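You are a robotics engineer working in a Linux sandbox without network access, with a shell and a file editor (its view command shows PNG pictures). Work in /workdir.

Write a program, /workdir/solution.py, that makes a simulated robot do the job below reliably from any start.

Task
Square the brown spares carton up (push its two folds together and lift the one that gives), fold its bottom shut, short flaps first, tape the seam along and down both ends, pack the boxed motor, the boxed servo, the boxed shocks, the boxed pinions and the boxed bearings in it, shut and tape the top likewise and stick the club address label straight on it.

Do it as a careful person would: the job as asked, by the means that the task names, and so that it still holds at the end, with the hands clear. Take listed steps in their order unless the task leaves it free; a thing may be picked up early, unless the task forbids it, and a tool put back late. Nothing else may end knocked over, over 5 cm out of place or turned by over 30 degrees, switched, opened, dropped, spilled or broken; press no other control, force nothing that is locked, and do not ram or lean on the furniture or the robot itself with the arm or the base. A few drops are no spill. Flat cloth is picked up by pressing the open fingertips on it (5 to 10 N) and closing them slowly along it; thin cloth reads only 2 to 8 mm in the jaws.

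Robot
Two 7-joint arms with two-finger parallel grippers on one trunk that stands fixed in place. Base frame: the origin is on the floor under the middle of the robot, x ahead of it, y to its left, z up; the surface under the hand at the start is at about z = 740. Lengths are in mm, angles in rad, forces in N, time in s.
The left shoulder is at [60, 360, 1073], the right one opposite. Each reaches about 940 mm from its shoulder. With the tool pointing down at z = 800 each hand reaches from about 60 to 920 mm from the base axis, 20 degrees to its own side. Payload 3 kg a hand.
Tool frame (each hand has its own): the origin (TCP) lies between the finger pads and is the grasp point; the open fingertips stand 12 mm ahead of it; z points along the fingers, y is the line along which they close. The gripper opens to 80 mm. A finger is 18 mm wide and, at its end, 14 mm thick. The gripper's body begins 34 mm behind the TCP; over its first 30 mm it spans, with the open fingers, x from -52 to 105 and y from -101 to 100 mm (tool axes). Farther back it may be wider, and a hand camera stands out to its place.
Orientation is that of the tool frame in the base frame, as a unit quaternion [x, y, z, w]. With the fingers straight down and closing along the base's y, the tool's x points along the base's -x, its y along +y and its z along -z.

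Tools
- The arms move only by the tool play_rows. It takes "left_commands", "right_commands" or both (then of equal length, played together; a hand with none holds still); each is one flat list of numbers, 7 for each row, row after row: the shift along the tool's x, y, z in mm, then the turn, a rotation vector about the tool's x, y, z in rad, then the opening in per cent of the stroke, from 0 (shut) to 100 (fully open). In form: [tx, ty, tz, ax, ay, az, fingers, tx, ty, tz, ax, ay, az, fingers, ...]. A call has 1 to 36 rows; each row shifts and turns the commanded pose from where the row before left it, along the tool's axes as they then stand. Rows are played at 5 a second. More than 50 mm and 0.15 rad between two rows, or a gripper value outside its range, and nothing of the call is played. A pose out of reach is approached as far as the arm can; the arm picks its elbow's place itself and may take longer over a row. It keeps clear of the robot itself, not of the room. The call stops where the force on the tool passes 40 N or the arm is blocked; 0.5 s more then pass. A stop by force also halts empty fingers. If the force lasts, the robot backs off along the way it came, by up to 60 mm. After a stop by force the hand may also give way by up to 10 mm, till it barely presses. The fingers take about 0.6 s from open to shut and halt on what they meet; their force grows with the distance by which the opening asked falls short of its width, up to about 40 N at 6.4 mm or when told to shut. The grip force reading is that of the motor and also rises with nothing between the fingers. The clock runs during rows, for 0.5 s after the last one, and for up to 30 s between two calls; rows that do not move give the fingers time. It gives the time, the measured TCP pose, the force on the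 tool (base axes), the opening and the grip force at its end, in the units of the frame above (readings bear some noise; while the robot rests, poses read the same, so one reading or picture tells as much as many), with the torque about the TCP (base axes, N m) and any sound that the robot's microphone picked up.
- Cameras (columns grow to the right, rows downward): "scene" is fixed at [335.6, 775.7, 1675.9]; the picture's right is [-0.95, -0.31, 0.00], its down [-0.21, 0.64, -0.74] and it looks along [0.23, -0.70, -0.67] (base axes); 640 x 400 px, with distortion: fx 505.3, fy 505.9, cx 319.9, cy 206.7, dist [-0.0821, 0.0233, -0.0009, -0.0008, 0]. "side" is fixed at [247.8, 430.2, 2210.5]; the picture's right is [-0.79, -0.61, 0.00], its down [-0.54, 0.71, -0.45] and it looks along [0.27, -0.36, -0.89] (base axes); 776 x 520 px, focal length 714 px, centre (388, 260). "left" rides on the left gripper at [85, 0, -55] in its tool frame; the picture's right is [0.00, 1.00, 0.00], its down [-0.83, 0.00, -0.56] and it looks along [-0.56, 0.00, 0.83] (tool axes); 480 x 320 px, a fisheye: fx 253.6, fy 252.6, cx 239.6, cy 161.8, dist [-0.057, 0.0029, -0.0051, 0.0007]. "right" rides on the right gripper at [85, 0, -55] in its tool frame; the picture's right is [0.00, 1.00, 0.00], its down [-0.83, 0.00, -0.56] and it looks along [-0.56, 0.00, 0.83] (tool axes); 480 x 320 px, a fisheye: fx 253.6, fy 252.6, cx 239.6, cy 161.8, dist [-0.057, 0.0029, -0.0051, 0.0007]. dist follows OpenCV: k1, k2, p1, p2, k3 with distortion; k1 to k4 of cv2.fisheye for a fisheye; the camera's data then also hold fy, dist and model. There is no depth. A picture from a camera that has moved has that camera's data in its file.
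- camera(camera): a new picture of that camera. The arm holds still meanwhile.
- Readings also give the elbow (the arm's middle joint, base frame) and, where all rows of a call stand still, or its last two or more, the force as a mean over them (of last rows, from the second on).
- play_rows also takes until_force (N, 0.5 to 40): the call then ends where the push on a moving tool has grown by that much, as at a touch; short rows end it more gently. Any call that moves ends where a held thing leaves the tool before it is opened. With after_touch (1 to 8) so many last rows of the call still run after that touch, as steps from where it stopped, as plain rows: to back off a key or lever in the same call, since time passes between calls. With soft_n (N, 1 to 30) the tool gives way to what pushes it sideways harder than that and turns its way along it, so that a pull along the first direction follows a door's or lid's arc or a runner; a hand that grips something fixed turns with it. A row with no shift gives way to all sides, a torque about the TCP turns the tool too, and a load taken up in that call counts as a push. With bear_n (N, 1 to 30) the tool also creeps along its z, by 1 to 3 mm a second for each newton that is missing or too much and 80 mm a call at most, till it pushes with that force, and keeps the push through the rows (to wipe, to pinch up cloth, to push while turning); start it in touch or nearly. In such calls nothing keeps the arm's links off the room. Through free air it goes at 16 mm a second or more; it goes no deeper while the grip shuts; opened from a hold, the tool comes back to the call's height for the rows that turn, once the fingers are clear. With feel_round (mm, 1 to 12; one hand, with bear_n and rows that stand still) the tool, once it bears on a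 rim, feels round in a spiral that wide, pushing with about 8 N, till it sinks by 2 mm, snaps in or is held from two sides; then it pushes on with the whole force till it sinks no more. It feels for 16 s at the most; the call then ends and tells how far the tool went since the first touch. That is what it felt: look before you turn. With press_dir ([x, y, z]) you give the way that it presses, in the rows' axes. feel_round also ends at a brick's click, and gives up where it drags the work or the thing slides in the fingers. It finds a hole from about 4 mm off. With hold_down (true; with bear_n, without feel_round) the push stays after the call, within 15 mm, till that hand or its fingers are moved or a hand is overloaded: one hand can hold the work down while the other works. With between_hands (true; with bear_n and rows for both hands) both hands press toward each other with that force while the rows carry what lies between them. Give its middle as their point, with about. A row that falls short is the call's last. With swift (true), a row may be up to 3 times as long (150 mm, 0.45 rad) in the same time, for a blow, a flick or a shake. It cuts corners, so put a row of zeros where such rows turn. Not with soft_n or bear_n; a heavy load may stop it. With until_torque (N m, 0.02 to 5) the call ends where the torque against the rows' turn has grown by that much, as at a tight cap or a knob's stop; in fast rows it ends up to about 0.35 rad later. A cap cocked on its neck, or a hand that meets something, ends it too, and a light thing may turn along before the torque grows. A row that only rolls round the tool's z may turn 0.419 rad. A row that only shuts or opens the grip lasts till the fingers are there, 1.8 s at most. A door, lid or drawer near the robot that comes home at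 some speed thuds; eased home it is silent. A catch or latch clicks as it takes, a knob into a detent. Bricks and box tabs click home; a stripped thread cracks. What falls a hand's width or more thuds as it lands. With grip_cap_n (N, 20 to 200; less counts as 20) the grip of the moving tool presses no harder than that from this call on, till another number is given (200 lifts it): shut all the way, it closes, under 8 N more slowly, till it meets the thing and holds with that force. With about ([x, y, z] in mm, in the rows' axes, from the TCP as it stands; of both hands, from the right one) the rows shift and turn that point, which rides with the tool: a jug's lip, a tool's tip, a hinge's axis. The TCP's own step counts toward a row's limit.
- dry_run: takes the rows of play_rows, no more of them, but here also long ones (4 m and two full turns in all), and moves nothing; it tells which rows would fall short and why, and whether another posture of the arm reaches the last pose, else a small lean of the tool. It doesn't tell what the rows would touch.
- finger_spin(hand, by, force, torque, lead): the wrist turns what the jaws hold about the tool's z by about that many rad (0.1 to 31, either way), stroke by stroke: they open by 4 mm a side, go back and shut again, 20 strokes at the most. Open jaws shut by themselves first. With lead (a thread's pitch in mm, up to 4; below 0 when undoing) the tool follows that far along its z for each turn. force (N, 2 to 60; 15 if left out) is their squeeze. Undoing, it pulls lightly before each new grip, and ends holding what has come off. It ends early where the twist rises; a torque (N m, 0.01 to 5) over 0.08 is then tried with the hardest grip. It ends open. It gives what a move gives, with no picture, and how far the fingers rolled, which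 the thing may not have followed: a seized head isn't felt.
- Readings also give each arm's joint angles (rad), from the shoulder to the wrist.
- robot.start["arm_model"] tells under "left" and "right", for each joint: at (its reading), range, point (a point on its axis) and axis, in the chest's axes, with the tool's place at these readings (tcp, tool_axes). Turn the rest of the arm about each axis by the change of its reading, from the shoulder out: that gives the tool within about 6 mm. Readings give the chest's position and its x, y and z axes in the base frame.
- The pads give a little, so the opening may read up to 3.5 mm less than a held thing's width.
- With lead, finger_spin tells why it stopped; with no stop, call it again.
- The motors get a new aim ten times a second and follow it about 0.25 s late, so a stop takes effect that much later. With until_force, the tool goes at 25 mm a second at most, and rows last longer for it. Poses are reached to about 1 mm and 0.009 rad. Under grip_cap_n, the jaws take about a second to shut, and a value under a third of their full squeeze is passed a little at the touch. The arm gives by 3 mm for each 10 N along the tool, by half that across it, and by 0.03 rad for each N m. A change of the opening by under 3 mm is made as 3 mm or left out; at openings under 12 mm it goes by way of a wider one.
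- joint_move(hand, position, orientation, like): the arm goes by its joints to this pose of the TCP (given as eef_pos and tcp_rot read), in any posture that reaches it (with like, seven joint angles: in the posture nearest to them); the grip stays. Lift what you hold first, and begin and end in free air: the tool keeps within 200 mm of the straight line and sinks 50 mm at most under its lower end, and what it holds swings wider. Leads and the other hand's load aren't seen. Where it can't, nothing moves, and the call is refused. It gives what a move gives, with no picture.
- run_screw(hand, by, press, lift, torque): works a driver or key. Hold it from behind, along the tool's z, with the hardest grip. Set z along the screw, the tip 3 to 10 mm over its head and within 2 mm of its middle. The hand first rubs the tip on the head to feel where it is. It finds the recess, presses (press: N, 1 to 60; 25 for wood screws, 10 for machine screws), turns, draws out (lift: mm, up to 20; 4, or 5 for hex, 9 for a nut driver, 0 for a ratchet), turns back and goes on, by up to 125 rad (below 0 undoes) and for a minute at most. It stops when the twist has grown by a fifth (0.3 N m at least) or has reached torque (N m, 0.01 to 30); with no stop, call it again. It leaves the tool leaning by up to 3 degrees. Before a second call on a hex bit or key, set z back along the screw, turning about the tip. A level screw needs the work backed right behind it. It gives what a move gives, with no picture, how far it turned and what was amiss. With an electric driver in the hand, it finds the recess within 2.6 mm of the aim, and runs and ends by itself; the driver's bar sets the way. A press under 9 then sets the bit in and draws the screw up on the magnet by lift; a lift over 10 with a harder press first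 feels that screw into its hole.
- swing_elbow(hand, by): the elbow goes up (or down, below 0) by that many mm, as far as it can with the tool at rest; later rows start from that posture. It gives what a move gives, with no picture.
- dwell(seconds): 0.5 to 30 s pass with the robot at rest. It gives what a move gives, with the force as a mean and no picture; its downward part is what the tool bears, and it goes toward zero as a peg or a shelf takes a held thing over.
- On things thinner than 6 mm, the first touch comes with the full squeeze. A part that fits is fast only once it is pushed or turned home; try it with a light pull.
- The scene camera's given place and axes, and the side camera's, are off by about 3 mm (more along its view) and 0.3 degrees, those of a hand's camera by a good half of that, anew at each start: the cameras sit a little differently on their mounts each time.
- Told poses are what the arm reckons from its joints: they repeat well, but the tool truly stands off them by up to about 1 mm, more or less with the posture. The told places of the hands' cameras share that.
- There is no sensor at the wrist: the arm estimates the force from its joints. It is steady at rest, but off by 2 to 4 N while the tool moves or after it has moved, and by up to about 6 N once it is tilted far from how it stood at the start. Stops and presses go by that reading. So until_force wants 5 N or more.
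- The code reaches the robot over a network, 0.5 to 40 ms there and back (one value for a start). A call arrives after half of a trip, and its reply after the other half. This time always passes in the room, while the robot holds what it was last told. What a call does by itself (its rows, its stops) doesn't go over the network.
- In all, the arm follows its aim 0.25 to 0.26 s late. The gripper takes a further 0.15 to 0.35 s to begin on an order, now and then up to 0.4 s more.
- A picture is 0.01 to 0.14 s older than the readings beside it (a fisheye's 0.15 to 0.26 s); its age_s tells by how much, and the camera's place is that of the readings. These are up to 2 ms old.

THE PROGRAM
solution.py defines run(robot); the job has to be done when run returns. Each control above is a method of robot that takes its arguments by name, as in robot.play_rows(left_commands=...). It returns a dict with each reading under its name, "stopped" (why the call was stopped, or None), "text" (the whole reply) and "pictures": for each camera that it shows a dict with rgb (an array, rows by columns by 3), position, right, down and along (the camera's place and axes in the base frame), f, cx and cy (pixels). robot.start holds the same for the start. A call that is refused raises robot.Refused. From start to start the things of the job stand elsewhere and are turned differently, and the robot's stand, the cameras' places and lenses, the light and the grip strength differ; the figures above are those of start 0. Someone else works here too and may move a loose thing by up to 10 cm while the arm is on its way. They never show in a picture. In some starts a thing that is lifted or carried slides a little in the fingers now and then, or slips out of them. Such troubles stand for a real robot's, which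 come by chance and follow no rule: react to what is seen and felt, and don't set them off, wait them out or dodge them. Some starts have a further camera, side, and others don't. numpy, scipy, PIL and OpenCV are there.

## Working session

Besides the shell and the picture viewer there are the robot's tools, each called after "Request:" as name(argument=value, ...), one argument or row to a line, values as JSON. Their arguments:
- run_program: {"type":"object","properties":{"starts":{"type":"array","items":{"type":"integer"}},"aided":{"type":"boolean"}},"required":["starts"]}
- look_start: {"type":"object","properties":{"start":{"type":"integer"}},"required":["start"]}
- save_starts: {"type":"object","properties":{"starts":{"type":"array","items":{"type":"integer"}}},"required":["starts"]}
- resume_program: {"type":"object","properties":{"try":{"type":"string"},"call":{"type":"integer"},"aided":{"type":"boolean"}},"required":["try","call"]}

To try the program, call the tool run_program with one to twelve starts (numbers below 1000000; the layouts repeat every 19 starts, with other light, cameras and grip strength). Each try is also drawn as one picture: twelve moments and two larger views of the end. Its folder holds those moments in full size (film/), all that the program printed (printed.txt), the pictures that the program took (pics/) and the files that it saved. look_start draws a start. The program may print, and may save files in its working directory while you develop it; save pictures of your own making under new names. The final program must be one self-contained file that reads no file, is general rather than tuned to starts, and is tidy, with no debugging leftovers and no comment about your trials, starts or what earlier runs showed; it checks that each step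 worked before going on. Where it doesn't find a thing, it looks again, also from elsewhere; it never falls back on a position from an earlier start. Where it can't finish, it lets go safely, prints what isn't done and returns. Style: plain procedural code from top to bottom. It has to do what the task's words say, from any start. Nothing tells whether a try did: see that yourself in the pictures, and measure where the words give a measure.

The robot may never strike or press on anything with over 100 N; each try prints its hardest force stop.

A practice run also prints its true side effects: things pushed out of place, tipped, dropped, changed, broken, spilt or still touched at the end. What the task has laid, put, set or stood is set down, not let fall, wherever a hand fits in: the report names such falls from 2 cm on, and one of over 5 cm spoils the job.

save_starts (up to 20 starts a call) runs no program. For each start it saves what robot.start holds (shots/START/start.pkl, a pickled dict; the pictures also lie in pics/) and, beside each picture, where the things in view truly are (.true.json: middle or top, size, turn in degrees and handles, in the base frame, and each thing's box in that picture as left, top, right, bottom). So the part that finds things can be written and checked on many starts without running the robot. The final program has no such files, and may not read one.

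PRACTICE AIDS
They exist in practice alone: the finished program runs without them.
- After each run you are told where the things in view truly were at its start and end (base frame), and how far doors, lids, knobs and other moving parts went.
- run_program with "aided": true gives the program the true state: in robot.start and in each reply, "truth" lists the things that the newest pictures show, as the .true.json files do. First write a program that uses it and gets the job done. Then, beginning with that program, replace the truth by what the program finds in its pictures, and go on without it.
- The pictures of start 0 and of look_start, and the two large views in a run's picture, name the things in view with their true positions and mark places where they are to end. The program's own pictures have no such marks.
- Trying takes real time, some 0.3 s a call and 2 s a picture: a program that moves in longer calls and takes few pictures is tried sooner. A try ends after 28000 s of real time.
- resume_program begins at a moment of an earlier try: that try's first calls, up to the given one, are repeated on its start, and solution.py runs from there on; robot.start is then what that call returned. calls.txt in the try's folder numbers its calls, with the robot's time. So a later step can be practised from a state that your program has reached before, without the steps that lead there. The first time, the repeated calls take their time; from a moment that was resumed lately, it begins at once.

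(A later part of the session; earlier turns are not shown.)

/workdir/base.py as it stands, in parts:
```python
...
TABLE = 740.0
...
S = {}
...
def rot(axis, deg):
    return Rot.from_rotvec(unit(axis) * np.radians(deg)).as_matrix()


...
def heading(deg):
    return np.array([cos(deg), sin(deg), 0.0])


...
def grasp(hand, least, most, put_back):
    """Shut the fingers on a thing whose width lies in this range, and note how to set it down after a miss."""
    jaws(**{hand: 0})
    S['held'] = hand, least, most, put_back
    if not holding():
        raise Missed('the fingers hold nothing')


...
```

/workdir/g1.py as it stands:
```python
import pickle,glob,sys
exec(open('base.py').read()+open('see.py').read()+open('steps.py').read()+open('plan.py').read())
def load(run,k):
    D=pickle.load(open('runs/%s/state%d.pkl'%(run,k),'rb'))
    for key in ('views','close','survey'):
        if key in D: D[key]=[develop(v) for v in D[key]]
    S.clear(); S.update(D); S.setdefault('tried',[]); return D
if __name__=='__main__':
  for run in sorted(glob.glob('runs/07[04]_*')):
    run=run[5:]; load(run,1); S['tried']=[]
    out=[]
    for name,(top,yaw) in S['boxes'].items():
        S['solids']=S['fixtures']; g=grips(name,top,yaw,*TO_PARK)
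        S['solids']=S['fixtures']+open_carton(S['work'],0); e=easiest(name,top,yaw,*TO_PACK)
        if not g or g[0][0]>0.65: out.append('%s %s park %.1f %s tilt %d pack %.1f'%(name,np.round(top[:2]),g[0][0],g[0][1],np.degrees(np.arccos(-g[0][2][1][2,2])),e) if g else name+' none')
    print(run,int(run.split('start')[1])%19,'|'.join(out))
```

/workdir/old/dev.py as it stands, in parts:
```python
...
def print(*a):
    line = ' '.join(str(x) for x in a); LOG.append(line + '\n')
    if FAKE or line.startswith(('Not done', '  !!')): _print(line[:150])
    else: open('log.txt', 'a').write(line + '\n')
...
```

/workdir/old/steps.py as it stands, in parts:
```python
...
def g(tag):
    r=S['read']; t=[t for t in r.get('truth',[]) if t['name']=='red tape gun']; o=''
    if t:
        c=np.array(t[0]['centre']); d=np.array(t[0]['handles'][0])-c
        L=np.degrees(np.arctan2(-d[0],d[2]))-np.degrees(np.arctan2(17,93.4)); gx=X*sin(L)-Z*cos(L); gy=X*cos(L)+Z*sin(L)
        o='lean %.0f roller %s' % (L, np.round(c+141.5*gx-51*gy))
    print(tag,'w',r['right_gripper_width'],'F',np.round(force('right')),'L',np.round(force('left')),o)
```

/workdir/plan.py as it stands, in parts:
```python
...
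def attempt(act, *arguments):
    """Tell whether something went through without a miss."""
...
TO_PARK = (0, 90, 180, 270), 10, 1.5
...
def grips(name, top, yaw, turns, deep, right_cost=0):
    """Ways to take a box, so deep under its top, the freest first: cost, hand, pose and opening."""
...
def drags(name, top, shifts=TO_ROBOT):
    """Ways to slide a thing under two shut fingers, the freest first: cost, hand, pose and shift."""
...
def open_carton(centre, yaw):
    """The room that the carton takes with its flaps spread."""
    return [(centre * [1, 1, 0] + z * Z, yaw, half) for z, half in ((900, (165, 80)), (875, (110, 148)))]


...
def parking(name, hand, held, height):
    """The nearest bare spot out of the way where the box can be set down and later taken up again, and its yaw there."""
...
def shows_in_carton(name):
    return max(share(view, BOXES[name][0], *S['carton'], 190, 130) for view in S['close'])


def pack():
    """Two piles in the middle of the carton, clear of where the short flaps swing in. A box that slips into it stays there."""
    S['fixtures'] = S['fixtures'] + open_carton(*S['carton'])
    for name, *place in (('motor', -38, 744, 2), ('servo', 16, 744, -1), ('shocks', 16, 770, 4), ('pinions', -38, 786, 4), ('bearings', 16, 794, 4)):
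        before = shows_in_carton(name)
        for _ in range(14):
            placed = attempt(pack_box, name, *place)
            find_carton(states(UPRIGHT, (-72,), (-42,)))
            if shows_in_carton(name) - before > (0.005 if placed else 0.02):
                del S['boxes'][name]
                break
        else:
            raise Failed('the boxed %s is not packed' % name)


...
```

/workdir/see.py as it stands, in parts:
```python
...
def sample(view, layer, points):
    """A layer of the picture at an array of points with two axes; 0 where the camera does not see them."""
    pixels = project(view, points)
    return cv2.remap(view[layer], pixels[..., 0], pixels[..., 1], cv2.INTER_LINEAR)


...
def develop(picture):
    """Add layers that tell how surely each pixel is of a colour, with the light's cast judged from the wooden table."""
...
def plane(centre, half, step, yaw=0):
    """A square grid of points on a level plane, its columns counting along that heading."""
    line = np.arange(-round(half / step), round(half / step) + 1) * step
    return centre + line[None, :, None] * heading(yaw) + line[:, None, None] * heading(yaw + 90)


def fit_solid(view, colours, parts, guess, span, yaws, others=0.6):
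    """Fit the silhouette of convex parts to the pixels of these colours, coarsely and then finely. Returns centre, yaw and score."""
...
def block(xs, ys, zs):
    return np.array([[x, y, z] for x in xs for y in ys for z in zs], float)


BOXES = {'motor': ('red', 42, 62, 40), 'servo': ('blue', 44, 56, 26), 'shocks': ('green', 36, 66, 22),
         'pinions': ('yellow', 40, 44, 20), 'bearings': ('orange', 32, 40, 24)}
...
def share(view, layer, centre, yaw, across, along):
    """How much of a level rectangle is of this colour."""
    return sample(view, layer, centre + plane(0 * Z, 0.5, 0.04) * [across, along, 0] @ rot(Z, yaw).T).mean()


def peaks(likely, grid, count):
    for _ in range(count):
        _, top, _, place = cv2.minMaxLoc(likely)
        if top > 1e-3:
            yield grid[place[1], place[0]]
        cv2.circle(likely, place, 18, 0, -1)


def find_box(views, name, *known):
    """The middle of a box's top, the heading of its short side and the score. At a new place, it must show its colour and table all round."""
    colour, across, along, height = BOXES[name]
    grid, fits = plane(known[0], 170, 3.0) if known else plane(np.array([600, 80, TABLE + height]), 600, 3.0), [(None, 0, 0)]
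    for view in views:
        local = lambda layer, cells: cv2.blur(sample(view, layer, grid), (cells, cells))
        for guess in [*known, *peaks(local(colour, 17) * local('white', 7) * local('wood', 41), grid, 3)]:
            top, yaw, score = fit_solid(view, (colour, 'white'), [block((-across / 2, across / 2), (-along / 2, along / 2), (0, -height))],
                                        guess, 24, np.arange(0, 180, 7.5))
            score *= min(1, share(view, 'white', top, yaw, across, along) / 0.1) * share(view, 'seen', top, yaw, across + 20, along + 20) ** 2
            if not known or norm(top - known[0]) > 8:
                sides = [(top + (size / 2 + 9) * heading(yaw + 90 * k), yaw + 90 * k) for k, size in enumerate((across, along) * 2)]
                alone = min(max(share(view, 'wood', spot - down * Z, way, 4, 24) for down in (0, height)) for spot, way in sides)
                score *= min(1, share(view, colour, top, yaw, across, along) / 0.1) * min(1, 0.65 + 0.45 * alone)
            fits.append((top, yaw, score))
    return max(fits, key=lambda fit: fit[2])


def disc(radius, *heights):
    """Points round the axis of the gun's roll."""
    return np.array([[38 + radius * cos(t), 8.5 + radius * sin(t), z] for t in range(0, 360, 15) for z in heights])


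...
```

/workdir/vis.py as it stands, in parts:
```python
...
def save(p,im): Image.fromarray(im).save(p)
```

```bash
cd /workdir && ls runs/101_start213/pics/*.png | xargs -n1 basename | tr '\n' ' ' | sed 's/.png//g; s/_left/L/g; s/_right/R/g'; echo; cat runs/101_start213/pics/005_left.json; echo; awk '$2>790 && $2<1000' runs/101_start213/calls.txt | awk '{printf "%s:%s:%s ", $1,int($2),substr($4,1,1)}'
```

```text
000L 000R 000_scene 000_side 005L 006R 009L 010R 016L 029L 039L 057L 076L 095L 1001L 1002R 1005L 1006R 1009L 1010R 1017L 1018R 1023L 1028L 1029R 1032L 1033R 1036L 1037R 1040L 1041R 1044L 1045R 1048L 1049R 1054L 1059L 1060R 1063L 1064R 1067L 1068R 1071L 1072R 1076L 1077R 1080L 1081R 1093L 1094R 1099L 1104L 1105R 1108L 1109R 110L 1112L 1113R 1116L 1117R 1120L 1121R 1124L 1125R 1132L 1133R 116L 117R 121L 122R 129L 144L 161L 177L 178R 189L 190R 211L 212R 228L 229R 240L 241R 252L 253R 270L 271R 283L 284R 288R 304R 350R 353R 364L 365R 370R 385L 386R 397L 398R 414L 415R 421L 431L 432R 437L 450L 451R 456L 461L 462R 465L 466R 469L 470R 473L 474R 478L 479R 482L 483R 489L 490R 495L 500L 501R 504L 505R 508L 509R 512L 513R 517L 518R 521L 522R 527L 532L 533R 536L 537R 540L 541R 544L 545R 548L 549R 552L 553R 566L 567R 572L 577L 578R 581L 582R 585L 586R 590L 591R 594L 595R 598L 599R 604L 609L 610R 613L 614R 617L 618R 621L 622R 625L 626R 630L 631R 637L 638R 643L 648L 649R 652L 653R 656L 657R 660L 661R 664L 665R 668L 669R 675L 680L 681R 684L 685R 688L 689R 692L 693R 696L 697R 700L 701R 714L 715R 720L 725L 726R 729L 730R 733L 734R 737L 738R 741L 742R 745L 746R 753L 754R 759L 764L 765R 768L 769R 772L 773R 776L 777R 780L 781R 784L 785R 791L 792R 797L 803L 804R 807L 808R 811L 812R 815L 816R 819L 820R 823L 824R 830L 835L 836R 839L 840R 843L 844R 847L 848R 852L 853R 856L 857R 863L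 864R 869L 874L 875R 878L 879R 882L 883R 886L 887R 890L 891R 894L 895R 900L 906L 907R 910L 911R 914L 915R 918L 919R 922L 923R 926L 927R 939L 940R 945L 950L 951R 955L 956R 959L 960R 963L 964R 967L 968R 971L 972R 978L 979R 984L 989L 990R 993L 994R 997L 998R 
{"position": [599.4, 229.6, 1279.9], "right": [1.0, 0.0019, -0.0012], "down": [0.0022, -0.9629, 0.27], "along": [-0.0006, -0.27, -0.9629], "f": 253.6, "cx": 239.6, "cy": 161.8, "fy": 252.6, "dist": [-0.057, 0.0029, -0.0051, 0.0007], "model": "fisheye", "age_s": 0.199}
404:793:p 405:795:p 406:796:p 407:797:d 408:797:c 409:798:p 410:800:p 411:803:p 412:804:d 413:804:c 414:804:c 415:807:p 416:808:d 417:808:c 418:808:c 419:813:p 420:814:d 421:814:c 422:814:c 423:817:p 424:818:d 425:818:c 426:818:c 427:823:p 428:824:d 429:824:c 430:824:c 431:827:p 432:828:d 433:828:c 434:828:c 435:832:p 436:833:p 437:835:p 438:837:p 439:838:d 440:838:c 441:839:c 442:842:p 443:844:p 444:845:p 445:846:d 446:846:c 447:848:p 448:850:p 449:852:p 450:853:d 451:853:c 452:853:c 453:856:p 454:857:d 455:857:c 456:857:c 457:861:p 458:862:d 459:862:c 460:862:c 461:865:p 462:866:d 463:866:c 464:866:c 465:871:p 466:872:d 467:872:c 468:872:c 469:875:p 470:876:d 471:876:c 472:876:c 473:881:p 474:884:p 475:885:p 476:886:d 477:886:c 478:888:p 479:890:p 480:892:p 481:893:d 482:893:c 483:893:c 484:896:p 485:897:d 486:897:c 487:897:c 488:901:p 489:902:d 490:902:c 491:902:c 492:905:p 493:906:d 494:906:c 495:906:c 496:912:p 497:913:d 498:913:c 499:913:c 500:916:p 501:917:d 502:917:c 503:917:c 504:921:p 505:926:p 506:928:p 507:930:p 508:931:p 509:933:p 510:935:p 511:939:p 512:943:j 513:945:p 514:946:d 515:946:c 516:946:c 517:949:p 518:951:p 519:952:p 520:953:d 521:953:c 522:955:p 523:956:p 524:958:p 525:959:d 526:959:c 527:959:c 528:963:p 529:964:d 530:964:c 531:964:c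 532:968:p 533:969:d 534:969:c 535:969:c 536:972:p 537:973:d 538:973:c 539:973:c 540:979:p 541:980:d 542:980:c 543:980:c 544:984:p 545:985:d 546:985:c 547:985:c 548:990:p 549:992:p 550:993:p 551:994:d 552:994:c 553:995:p 554:997:p 555:999:p 
```

```bash
cd /workdir && cat > pw.py <<'E'
import glob,sys,json,numpy as np
from PIL import Image, ImageDraw
def path(run,n): return glob.glob('runs/%s/pics/%03d_*.png'%(run,int(n)))[0]
def picture(run,n):
    f=path(run,n); d=json.load(open(f[:-4]+'.json')); d['rgb']=np.array(Image.open(f).convert('RGB')); return d
if __name__=='__main__':
    run=sys.argv[1]; ns=sys.argv[2:]; cols=min(3,len(ns)) if len(ns)!=4 else 2
    W=Image.new('RGB',(480*cols,320*((len(ns)+cols-1)//cols)))
    for i,n in enumerate(ns):
        im=Image.open(path(run,n)).convert('RGB'); ImageDraw.Draw(im).text((4,4),n,fill=(255,255,0)); W.paste(im,(480*(i%cols),320*(i//cols)))
    W.save('v/a.png')
E
python3 pw.py 101_start213 421 437 456 461 465 469 495 527 1099
```

```text
(no output)
```

View /workdir/v/a.png

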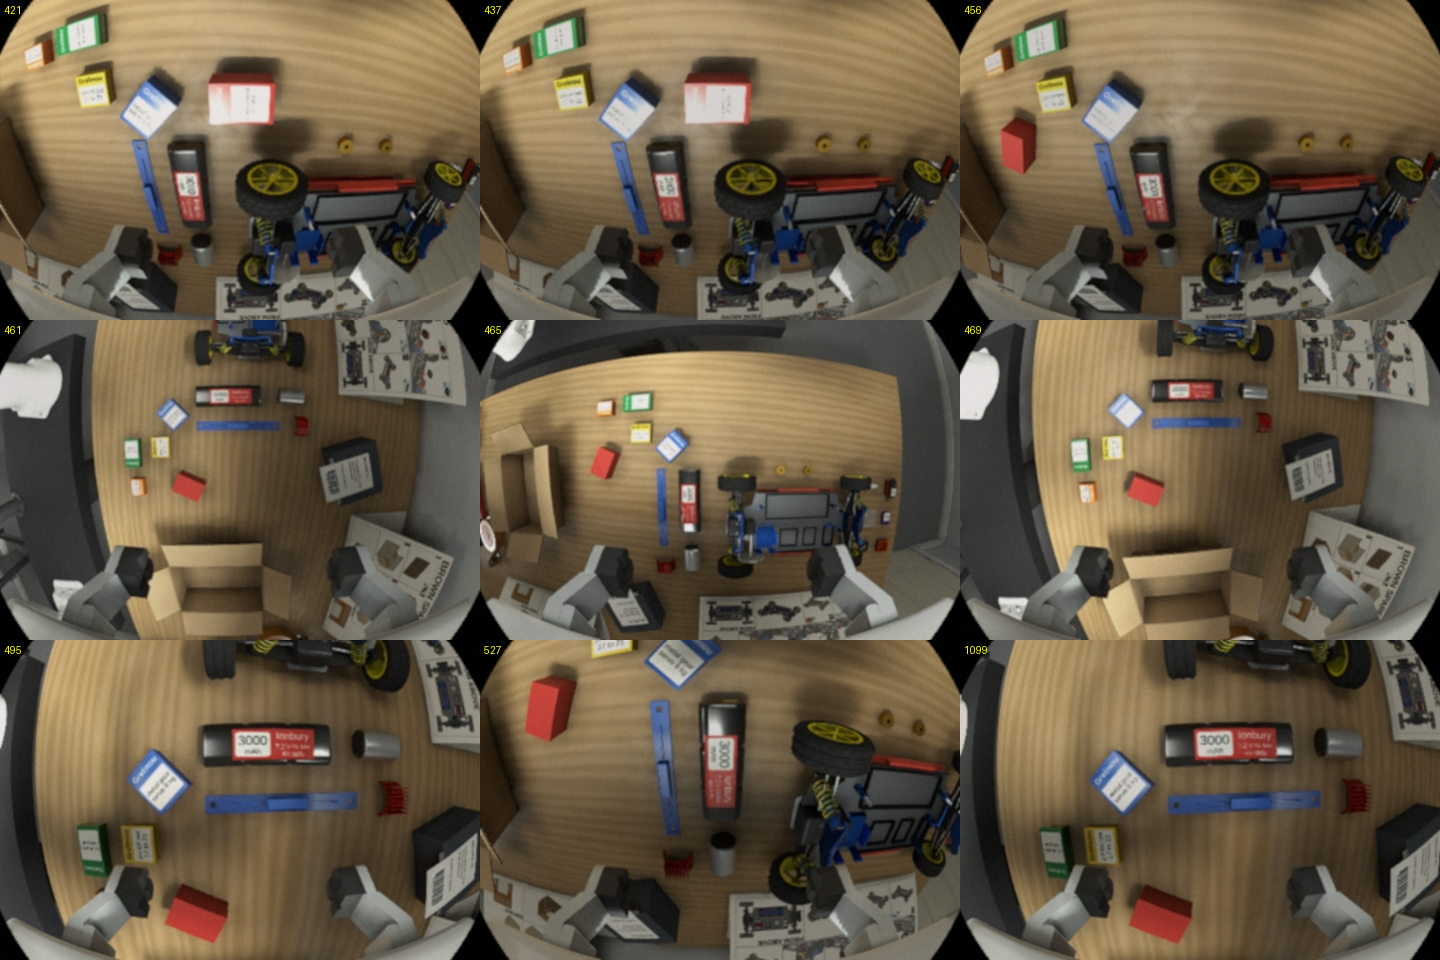

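```bash
cd /workdir && grep -n "BOXES" see.py plan.py steps.py; cat > h2.py <<'E'
import sys,time
from pw import picture
exec(open('base.py').read()+open('see.py').read())
for ns in ((461,462,465,466),(469,470,473,474),(478,479,482,483),(456,),(495,),(527,)):
    views=[develop(picture('101_start213',n)) for n in ns]
    t=time.time(); r=find_box(views,'motor'); print(ns,None if r[0] is None else np.round(r[0]),round(r[1]),round(r[2],2),'%.1fs'%(time.time()-t))
E
python3 h2.py; ls b*.py; sed -n 1,40p b5.py
```

```text
see.py:91:BOXES = {'motor': ('red', 42, 62, 40), 'servo': ('blue', 44, 56, 26), 'shocks': ('green', 36, 66, 22),
see.py:112:    colour, across, along, height = BOXES[name]
plan.py:124:    solids = S['solids'] + [(top, yaw, np.array(BOXES[other][1:3]) / 2 + 2) for other, (top, yaw) in S['boxes'].items() if other != name]
plan.py:142:    found, p = [(99, None, None, None)], top - min(deep, BOXES[name][3] - 18) * Z
plan.py:145:            opening = min(80, BOXES[name][1 if turn % 180 else 2] + 18)
plan.py:224:    grasp(hand, BOXES[name][1] - 6, BOXES[name][2] + 6, lambda: put(hand, p, R))
plan.py:255:        spot = inside(grid, centre, yaw, np.array(BOXES[other][1:3]) / 2 + 8)
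plan.py:322:    S['boxes'] = {name: find_on_table('boxed ' + name, find_box, 0.55, name) for name in BOXES}
plan.py:523:    return max(share(view, BOXES[name][0], *S['carton'], 190, 130) for view in S['close'])
(461, 462, 465, 466) [608. 266. 780.] 88 0.47 0.9s
(469, 470, 473, 474) [601. 266. 780.] 88 0.45 0.9s
(478, 479, 482, 483) [548. 268. 780.] 88 0.47 0.7s
(456,) [579. 455. 780.] 168 0.28 0.3s
(495,) [604. 264. 780.] 92 0.44 0.3s
(527,) [584. 267. 780.] 90 0.46 0.2s
b1.py
b10.py
b11.py
b12.py
b2.py
b3.py
b4.py
b5.py
b6.py
b7.py
b8.py
b9.py
base.py
bench.py
from g11 import *
R=pickle.load(open('bres0.pkl','rb'))+pickle.load(open('bres1.pkl','rb'))
import sys
cv2.setNumThreads(1)
out=[]; cache={}
for r in R:
    if r[6]*min(1,r[8]/.1)<0.3: continue
    key=r[0],r[2]
    if key not in cache:
        if len(cache)>8: cache.clear()
        cache[key]=develop(pk(r[0],(4,5,8,9)[r[2]])[0])
    view=cache[key]; colour, across, along, height = BOXES[r[1]]
    top, yaw, score = fit_solid(view, (colour, 'white'), [block((-across / 2, across / 2), (-along / 2, along / 2), (0, -height))], r[4], 2, np.arange(0, 180, 7.5))
    F=[]
    for off in (6,9):
        F.append(min(max(share(view,'wood',top+(half+off)*heading(yaw+t)-d*Z,yaw+t,4,24) for d in (0,height)) for t,half in zip(range(0,360,90),(across/2,along/2)*2)))
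    out.append(r+tuple(F))
pickle.dump(out,open('bres.pkl','wb'))
```

```bash
cd /workdir && python3 - <<'E'
s=open('see.py').read()
a=s.index('def find_box(views'); b=s.index('def disc(')
s=s[:a]+'''def box_size(name, top):
    """A box's width, length and height, by the face that it lies on."""
    height, *others = sorted(BOXES[name][1:], key=lambda edge: abs(TABLE + edge - top[2]))
    return min(others), max(others), height


def fit_box(view, name, guess, labelled, *known):
    """Fit a box whose top is labelled or plain. At a new place, it must show its colour and table all round."""
    colour, (across, along, height) = BOXES[name][0], box_size(name, guess)
    top, yaw, score = fit_solid(view, (colour, 'white'), [block((-across / 2, across / 2), (-along / 2, along / 2), (0, -height))],
                                guess, 24, np.arange(0, 180, 7.5))
    on_top = lambda layer, margin=0: share(view, layer, top, yaw, across + margin, along + margin)
    score *= (min(1, on_top('white') / 0.1) if labelled else on_top(colour, -5) ** 2) * on_top('seen', 20) ** 2
    if not known or norm(top - known[0]) > 8:
        sides = [(top + (size / 2 + 9) * heading(yaw + 90 * k), yaw + 90 * k) for k, size in enumerate((across, along) * 2)]
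        alone = min(max(share(view, 'wood', spot - down * Z, way, 4, 24) for down in (0, height)) for spot, way in sides)
        score *= min(1, on_top(colour) / 0.1) * min(1, 0.65 + 0.45 * alone)
    return top, yaw, score


def find_box(views, name, *known):
    """The middle of a box's top, the heading of its short side and the score. If its label does not show, it may have tumbled."""
    colour, *edges = BOXES[name]
    fits = [(None, 0, 0)]
    for height, labelled in [(edges[2], True)] + [(edge, False) for edge in edges]:
        middle = np.array([*(known[0][:2] if known else (600, 80)), TABLE + height])
        grid = plane(middle, 170 if known else 600, 3.0)
        for view in views:
            local = lambda layer, cells: cv2.blur(sample(view, layer, grid), (cells, cells))
            likely = local(colour, 17) * local('white' if labelled else colour, 7) * local('wood', 41)
            fits += [fit_box(view, name, guess, labelled, *known) for guess in [middle] * len(known) + list(peaks(likely, grid, 3))]
        if labelled and max(fit[2] for fit in fits) > 0.7:
            break
    return max(fits, key=lambda fit: fit[2])


'''+s[b:]
open('see.py','w').write(s)
E
python3 h2.py; cat g11.py | head -20
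```

```text
(461, 462, 465, 466) [491.  73. 780.] 62 0.86 3.5s
(469, 470, 473, 474) [492.  73. 780.] 65 0.87 3.4s
(478, 479, 482, 483) [491.  78. 780.] 66 0.89 3.3s
(456,) [494.  74. 780.] 65 0.92 0.9s
(495,) [492.  78. 782.] 67 0.62 0.9s
(527,) [492.  77. 782.] 66 0.93 0.9s
from g1 import *
def pk(run,n): return pickle.load(open(glob.glob('runs/%s/pic%04d_*.pkl'%(run,n))[0],'rb'))
if __name__=='__main__':
  ims=[]
  for run,n in (('088_start136',260),('088_start136',265),('088_start136',269),('088_start136',288),('088_start136',292),('088_start136',243),('088_start145',530),('088_start145',534),('088_start145',573)):
    try: v,T=pk(run,n)
    except IndexError: print(run,n,sorted(int(f.split('pic')[1][:4]) for f in glob.glob('runs/%s/pic*right.pkl'%run) if abs(int(f.split('pic')[1][:4])-n)<15)); continue
    v=develop(v); print(run,n,np.round(v['position']),find_gun([v]))
    im=v['rgb'].copy(); im[...,2]=np.maximum(im[...,2],v['tape']*255); im[...,1]=np.maximum(im[...,1],v['red']*255); ims.append(im)
  while len(ims)%3: ims.append(ims[0]*0)
  cv2.imwrite('v/a.png',np.vstack([np.hstack(ims[i:i+3]) for i in range(0,len(ims),3)])[...,::-1])
```

```bash
cd /workdir && cat > h3.py <<'E'
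import pickle,glob,sys,re
exec(open('base.py').read()+open('see.py').read())
cv2.setNumThreads(1)
runs=sorted(glob.glob('runs/09[0129]_start*'))[int(sys.argv[1])::2]
_fit=fit_box; LOG=[]
for run in runs:
    try: views=[develop(pickle.load(open(glob.glob('%s/pic%04d_*.pkl'%(run,n))[0],'rb'))[0]) for n in (4,5,8,9)]
    except IndexError: continue
    out=[]
    for name in BOXES:
        LOG.clear()
        def fit_box(view,name,guess,labelled,*known):
            r=_fit(view,name,guess,labelled,*known); LOG.append((labelled,)+r); return r[0],r[1],min(r[2],0.69)
        find_box(views,name)
        best=max((l for l in LOG if l[0]),key=lambda l:l[3])
        far=max([l for l in LOG if not l[0] and norm((l[1]-best[1])[:2])>45] or [(0,Z*0,0,0)],key=lambda l:l[3])
        near=max([l[3] for l in LOG if not l[0] and norm((l[1]-best[1])[:2])<=45] or [0])
        out.append('%s %.2f n%.2f f%.2f%s'%(name[:2],best[3],near,far[3],'(%d,%d,%d)'%tuple(far[1]) if far[3]>0.35 else ''))
    print(run[5:],' | '.join(out),flush=True)
E
(python3 h3.py 0 > o0.txt & python3 h3.py 1 > o1.txt; wait); cat o0.txt o1.txt
```

```text
090_start152 mo 0.81 n0.17 f0.37(645,319,782) | se 0.81 n0.22 f0.38(586,256,784) | sh 0.88 n0.43 f0.30 | pi 0.72 n0.42 f0.09 | be 0.78 n0.08 f0.33
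090_start168 mo 0.87 n0.18 f0.35 | se 0.85 n0.34 f0.36(651,254,784) | sh 0.88 n0.19 f0.27 | pi 0.73 n0.09 f0.04 | be 0.67 n0.13 f0.37(302,-484,780)
090_start170 mo 0.88 n0.25 f0.38(583,-345,802) | se 0.87 n0.23 f0.41(588,255,784) | sh 0.86 n0.48 f0.20 | pi 0.71 n0.18 f0.06 | be 0.66 n0.16 f0.33
090_start172 mo 0.89 n0.28 f0.38(605,269,802) | se 0.87 n0.37 f0.34 | sh 0.89 n0.53 f0.09 | pi 0.69 n0.10 f0.05 | be 0.72 n0.16 f0.29
090_start174 mo 0.86 n0.16 f0.55(644,-356,802) | se 0.81 n0.27 f0.33 | sh 0.88 n0.33 f0.19 | pi 0.68 n0.35 f0.15 | be 0.68 n0.11 f0.41(522,-424,780)
090_start176 mo 0.81 n0.20 f0.53(511,-380,802) | se 0.84 n0.13 f0.34 | sh 0.88 n0.21 f0.30 | pi 0.69 n0.21 f0.05 | be 0.66 n0.02 f0.36(298,-484,780)
091_start178 mo 0.86 n0.17 f0.39(605,267,802) | se 0.82 n0.38 f0.37(653,209,784) | sh 0.88 n0.22 f0.11 | pi 0.74 n0.42 f0.06 | be 0.72 n0.12 f0.28
091_start180 mo 0.86 n0.27 f0.42(649,220,802) | se 0.81 n0.34 f0.37(586,160,784) | sh 0.87 n0.16 f0.00 | pi 0.66 n0.08 f0.06 | be 0.69 n0.13 f0.17
091_start182 mo 0.84 n0.21 f0.37(604,174,802) | se 0.84 n0.37 f0.29 | sh 0.89 n0.54 f0.07 | pi 0.73 n0.42 f0.04 | be 0.45 n0.10 f0.23
091_start184 mo 0.82 n0.17 f0.42(597,-319,802) | se 0.75 n0.23 f0.33 | sh 0.87 n0.36 f0.19 | pi 0.68 n0.25 f0.18 | be 0.70 n0.07 f0.41(523,-424,780)
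091_start186 mo 0.85 n0.20 f0.39(525,-398,802) | se 0.81 n0.25 f0.32 | sh 0.88 n0.15 f0.25 | pi 0.73 n0.27 f0.05 | be 0.71 n0.12 f0.37(301,-481,780)
091_start188 mo 0.87 n0.27 f0.39(602,267,802) | se 0.84 n0.38 f0.32 | sh 0.88 n0.50 f0.00 | pi 0.75 n0.34 f0.04 | be 0.66 n0.10 f0.42(295,-535,780)
092_start182 mo 0.84 n0.21 f0.37(595,172,782) | se 0.84 n0.39 f0.30 | sh 0.89 n0.55 f0.07 | pi 0.73 n0.41 f0.04 | be 0.54 n0.09 f0.21
092_start185 mo 0.83 n0.20 f0.40(606,220,802) | se 0.87 n0.12 f0.33 | sh 0.89 n0.15 f0.00 | pi 0.73 n0.09 f0.03 | be 0.57 n0.17 f0.17
092_start198 mo 0.88 n0.11 f0.38(541,-415,802) | se 0.82 n0.26 f0.34 | sh 0.87 n0.22 f0.28 | pi 0.73 n0.09 f0.05 | be 0.59 n0.12 f0.36(298,-483,780)
092_start200 mo 0.85 n0.19 f0.39(603,267,802) | se 0.84 n0.13 f0.34 | sh 0.88 n0.22 f0.00 | pi 0.71 n0.33 f0.06 | be 0.70 n0.11 f0.42(296,-536,780)
092_start202 mo 0.87 n0.18 f0.39(604,265,802) | se 0.87 n0.15 f0.33 | sh 0.88 n0.14 f0.05 | pi 0.76 n0.51 f0.05 | be 0.69 n0.11 f0.33
092_start220 mo 0.83 n0.21 f0.36(605,176,802) | se 0.85 n0.43 f0.29 | sh 0.88 n0.54 f0.05 | pi 0.73 n0.35 f0.03 | be 0.41 n0.08 f0.19
099_start191 mo 0.86 n0.28 f0.37(606,266,802) | se 0.86 n0.41 f0.33 | sh 0.88 n0.52 f0.08 | pi 0.71 n0.08 f0.06 | be 0.67 n0.16 f0.41(295,-534,780)
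099_start193 mo 0.86 n0.18 f0.47(656,-397,782) | se 0.83 n0.30 f0.35 | sh 0.89 n0.31 f0.20 | pi 0.71 n0.34 f0.13 | be 0.65 n0.12 f0.43(520,-424,780)
099_start195 mo 0.83 n0.21 f0.55(515,-376,802) | se 0.84 n0.14 f0.34 | sh 0.89 n0.25 f0.24 | pi 0.74 n0.25 f0.06 | be 0.63 n0.02 f0.37(301,-483,780)
099_start197 mo 0.85 n0.20 f0.40(603,271,802) | se 0.79 n0.35 f0.36(540,211,784) | sh 0.88 n0.20 f0.07 | pi 0.77 n0.47 f0.05 | be 0.67 n0.10 f0.42(298,-534,780)
099_start207 mo 0.87 n0.23 f0.39(603,266,802) | se 0.83 n0.37 f0.33 | sh 0.88 n0.50 f0.00 | pi 0.74 n0.31 f0.07 | be 0.74 n0.15 f0.42(300,-534,780)
090_start167 mo 0.86 n0.21 f0.45(529,-409,802) | se 0.82 n0.30 f0.35 | sh 0.87 n0.17 f0.26 | pi 0.70 n0.25 f0.05 | be 0.70 n0.19 f0.44(784,-369,780)
090_start169 mo 0.87 n0.27 f0.39(605,269,802) | se 0.83 n0.38 f0.35(654,209,784) | sh 0.88 n0.50 f0.00 | pi 0.72 n0.32 f0.06 | be 0.65 n0.09 f0.40(304,-533,780)
090_start171 mo 0.85 n0.20 f0.37(645,316,782) | se 0.87 n0.15 f0.36(587,253,784) | sh 0.90 n0.41 f0.22 | pi 0.71 n0.29 f0.08 | be 0.58 n0.00 f0.58(856,-408,780)
090_start173 mo 0.88 n0.24 f0.41(600,-415,802) | se 0.74 n0.39 f0.33 | sh 0.88 n0.18 f0.22 | pi 0.72 n0.35 f0.09 | be 0.62 n0.11 f0.50(869,-424,772)
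090_start175 mo 0.86 n0.21 f0.39(603,267,802) | se 0.86 n0.32 f0.36(541,208,784) | sh 0.89 n0.39 f0.00 | pi 0.73 n0.29 f0.06 | be 0.69 n0.02 f0.42(295,-534,780)
090_start177 mo 0.88 n0.32 f0.36(650,313,802) | se 0.87 n0.27 f0.35 | sh 0.88 n0.34 f0.24 | pi 0.71 n0.30 f0.06 | be 0.71 n0.13 f0.32
091_start179 mo 0.87 n0.24 f0.36(595,316,782) | se 0.83 n0.22 f0.32 | sh 0.88 n0.24 f0.24 | pi 0.68 n0.15 f0.05 | be 0.63 n0.13 f0.46(811,-406,780)
091_start181 mo 0.84 n0.19 f0.38(604,267,802) | se 0.82 n0.14 f0.35 | sh 0.88 n0.21 f0.00 | pi 0.74 n0.32 f0.05 | be 0.64 n0.10 f0.41(297,-537,780)
091_start183 mo 0.86 n0.20 f0.37(596,268,782) | se 0.88 n0.16 f0.34 | sh 0.88 n0.14 f0.01 | pi 0.76 n0.48 f0.05 | be 0.75 n0.14 f0.33
091_start185 mo 0.83 n0.20 f0.40(606,220,802) | se 0.88 n0.12 f0.32 | sh 0.89 n0.15 f0.00 | pi 0.74 n0.09 f0.03 | be 0.59 n0.17 f0.19
091_start187 mo 0.86 n0.16 f0.34 | se 0.76 n0.35 f0.36(541,251,784) | sh 0.77 n0.24 f0.28 | pi 0.76 n0.09 f0.06 | be 0.65 n0.13 f0.34
091_start189 mo 0.87 n0.22 f0.42(582,-356,802) | se 0.87 n0.21 f0.33 | sh 0.86 n0.45 f0.22 | pi 0.72 n0.11 f0.07 | be 0.70 n0.19 f0.33
092_start183 mo 0.86 n0.21 f0.37(596,268,782) | se 0.87 n0.16 f0.35(653,206,784) | sh 0.88 n0.15 f0.01 | pi 0.76 n0.48 f0.05 | be 0.74 n0.15 f0.33
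092_start190 mo 0.85 n0.19 f0.39(603,-421,802) | se 0.85 n0.24 f0.34 | sh 0.89 n0.38 f0.25 | pi 0.74 n0.25 f0.08 | be 0.65 n0.00 f0.32
092_start199 mo 0.85 n0.24 f0.42(649,220,802) | se 0.79 n0.33 f0.32 | sh 0.87 n0.14 f0.00 | pi 0.68 n0.08 f0.05 | be 0.69 n0.15 f0.14
092_start201 mo 0.85 n0.22 f0.36(602,169,802) | se 0.87 n0.27 f0.30 | sh 0.89 n0.54 f0.00 | pi 0.74 n0.41 f0.05 | be 0.60 n0.08 f0.20
092_start204 mo 0.84 n0.19 f0.38(604,216,802) | se 0.83 n0.15 f0.38(659,119,796) | sh 0.88 n0.21 f0.00 | pi 0.78 n0.09 f0.04 | be 0.66 n0.17 f0.18
092_start223 mo 0.85 n0.20 f0.40(604,224,802) | se 0.83 n0.13 f0.33 | sh 0.89 n0.15 f0.00 | pi 0.75 n0.10 f0.03 | be 0.68 n0.20 f0.20
099_start192 mo 0.86 n0.17 f0.41(591,-417,802) | se 0.80 n0.32 f0.34 | sh 0.88 n0.19 f0.28 | pi 0.71 n0.33 f0.08 | be 0.61 n0.09 f0.32
099_start194 mo 0.83 n0.23 f0.40(603,265,802) | se 0.80 n0.35 f0.33 | sh 0.88 n0.32 f0.00 | pi 0.72 n0.29 f0.06 | be 0.64 n0.01 f0.41(300,-536,780)
099_start196 mo 0.85 n0.19 f0.37(602,-414,802) | se 0.84 n0.28 f0.35 | sh 0.88 n0.33 f0.17 | pi 0.69 n0.28 f0.06 | be 0.62 n0.13 f0.31
099_start203 mo 0.83 n0.15 f0.44(599,-320,802) | se 0.75 n0.32 f0.29 | sh 0.86 n0.33 f0.22 | pi 0.68 n0.29 f0.14 | be 0.73 n0.09 f0.37(524,-427,780)
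099_start206 mo 0.87 n0.16 f0.37(724,258,802) | se 0.82 n0.36 f0.39(652,257,784) | sh 0.88 n0.18 f0.26 | pi 0.77 n0.08 f0.06 | be 0.72 n0.13 f0.37(303,-482,780)
099_start208 mo 0.87 n0.20 f0.44(584,-359,802) | se 0.86 n0.24 f0.35 | sh 0.87 n0.46 f0.23 | pi 0.72 n0.09 f0.07 | be 0.61 n0.18 f0.32
```

```bash
cd /workdir && python3 - <<'E'
s=open('see.py').read()
s=s.replace('''    """Fit a box whose top is labelled or plain. At a new place, it must show its colour and table all round."""''',
'''    """Fit a box whose top is labelled, or plain and then judged more strictly. At a new place, it must show its colour and table all round."""''')
s=s.replace('''min(1, 0.65 + 0.45 * alone)
    return top, yaw, score
''','''min(1, 0.65 + 0.45 * alone)
    return top, yaw, score if labelled else max(0, score) ** 2
''')
open('see.py','w').write(s)
s=open('plan.py').read()
def rep(a,b):
    global s
    assert s.count(a)==1,a
    s=s.replace(a,b)
rep("np.array(BOXES[other][1:3]) / 2 + 2) for other","box_size(other, top)[:2] / 2 + 2) for other")
rep('''    found, p = [(99, None, None, None)], top - min(deep, BOXES[name][3] - 18) * Z
''','''    across, along, height = box_size(name, top)
    found, p = [(99, None, None, None)], top - min(deep, height - 18) * Z
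''')
rep("min(80, BOXES[name][1 if turn % 180 else 2] + 18)","min(80, (across if turn % 180 else along) + 18)")
rep("grasp(hand, BOXES[name][1] - 6, BOXES[name][2] + 6, lambda","grasp(hand, *box_size(name, top)[:2] + [-6, 6], lambda")
rep("np.array(BOXES[other][1:3]) / 2 + 8)","box_size(other, centre)[:2] / 2 + 8)")
rep('''    for name, *place in (('motor', -38, 744, 2), ('servo', 16, 744, -1), ('shocks', 16, 770, 4), ('pinions', -38, 786, 4), ('bearings', 16, 794, 4)):
        before = shows_in_carton(name)
        for _ in range(14):
            placed = attempt(pack_box, name, *place)
''','''    piles = {-38: TABLE + 4, 16: TABLE + 4}
    for name, deep in zip(BOXES, (2, -1, 4, 4, 4)):
        before, across = shows_in_carton(name), min(piles, key=piles.get)
        for _ in range(14):
            placed = attempt(pack_box, name, across, piles[across], deep)
''')
rep('''                del S['boxes'][name]
''','''                piles[across] += S['boxes'].pop(name)[0][2] - TABLE + 1
''')
open('plan.py','w').write(s)
s=open('see.py').read()
rep("    return min(others), max(others), height\n","    return np.array([*sorted(others), height], float)\n")
open('see.py','w').write(s)
E
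python3 h2.py; grep -n "box_size" plan.py; cat sim.py | head -50
```

```text
(461, 462, 465, 466) [491.  73. 780.] 62 0.74 4.0s
(469, 470, 473, 474) [492.  73. 780.] 65 0.76 3.8s
(478, 479, 482, 483) [491.  78. 780.] 66 0.78 3.6s
(456,) [494.  74. 780.] 65 0.85 1.0s
(495,) [604. 264. 780.] 92 0.44 1.0s
(527,) [492.  77. 782.] 66 0.87 1.0s
124:    solids = S['solids'] + [(top, yaw, box_size(other, top)[:2] / 2 + 2) for other, (top, yaw) in S['boxes'].items() if other != name]
142:    across, along, height = box_size(name, top)
225:    grasp(hand, *box_size(name, top)[:2] + [-6, 6], lambda: put(hand, p, R))
256:        spot = inside(grid, centre, yaw, box_size(other, centre)[:2] / 2 + 8)
"""Kinematic dry run with the survey pictures of run 062; later looks return the expected pose. Logs tool poses."""
import sys,glob,runpy,traceback,pickle,numpy as np,fake
from vis import load
def go(n,verbose=True):
    f=fake.Fake(n%19); g=runpy.run_path('solution.py')['run'].__globals__
    pics=[load(x) for x in sorted(glob.glob(f'runs/062_start{n}/pics/*.png')) if '000_' not in x]
    S=g['S']; LOG=[]; g['FAKE']=True
    for k in ('show','joints','g','box_check','carton_check'): g[k]=lambda *a:None
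    g['photo']=lambda hand: g['develop'](pics.pop(0)) if 'views' not in S else None
    for k in ('find_box','find_gun','find_label'):
        def w(views,*a,k=k,real=g[k]):
            if views[0] is not None: return real(views,*a)
            return (*(S['boxes'][a[0]] if k=='find_box' else S[k[5:]]),.9)
        g[k]=w
    real=g['fit_edges']; g['fit_edges']=lambda v,e,near,span,yaws: real(v,e,near,span,yaws) if v is not None else (np.array(near,float),yaws.mean(),.6)
    g['holds']=lambda *a:True; g['width']=lambda h:40; g['heard']=lambda r:['rip']
    play=g['play']
    def p(dense,**o):
        names=[x.name for x in traceback.extract_stack()]; tag=[x for x in names if x in g and x not in('move','play','go','travel','both','jaws')][-1]
        for h,path in dense.items(): LOG.extend((tag,h,q,Q,S['grip'][h]) for q,Q in path)
        return play(dense,**o)
    g['play']=p
    g['run'](f); print('start',n,'work',S['work'],'time',round(f.t),'calls',f.n)
    return LOG,S
if __name__=='__main__':
    for n in sys.argv[1:]:
        LOG,S=go(int(n)); pickle.dump((LOG,{k:S[k] for k in('work','gun','label','zones')}),open(f'/tmp/log{n}.pkl','wb'))
```

```bash
cd /workdir && cat > h4.py <<'E'
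from g1 import *
load('099_start194',1); S['tried']=[]
for name,(top,yaw) in S['boxes'].items():
    S['solids']=S['fixtures']; g=grips(name,top,yaw,*TO_PARK)[0]
    S['solids']=S['fixtures']+open_carton(S['work'],0)
    print(name,box_size(name,top),round(g[0],2),g[1],g[3],parking(name,g[1],rot(Z,-yaw)@g[2][1],g[2][0][2]), drags(name,top)[0][0])
print([box_size('servo',np.array([0,0,740+h])) for h in (26,44,56)])
E
python3 h4.py; cat base.py see.py steps.py plan.py > solution.py; python3 -m py_compile solution.py; awk 'length>150{print FILENAME": "FNR": "length}' solution.py
```

```text
motor [42. 62. 40.] 10.05 left 80 (array([460.       , 224.4377967, 780.       ]), 0) 39.2
servo [44. 56. 26.] 1.95 left 62.0 (array([440.       , 204.4377967, 766.       ]), 270) 17.866666666666667
shocks [36. 66. 22.] 1.86 right 80 (array([ 720.       , -315.5622033,  762.       ]), 90) 514.4666666666667
pinions [40. 44. 20.] 0.35 left 62.0 (array([370.       ,  84.4377967, 760.       ]), 0) 1108.2
bearings [32. 40. 24.] 0.29 left 58.0 (array([350.       ,  64.4377967, 764.       ]), 0) 528.2
[array([44., 56., 26.]), array([26., 56., 44.]), array([26., 44., 56.])]
solution.py: 253: 151
solution.py: 475: 153
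```

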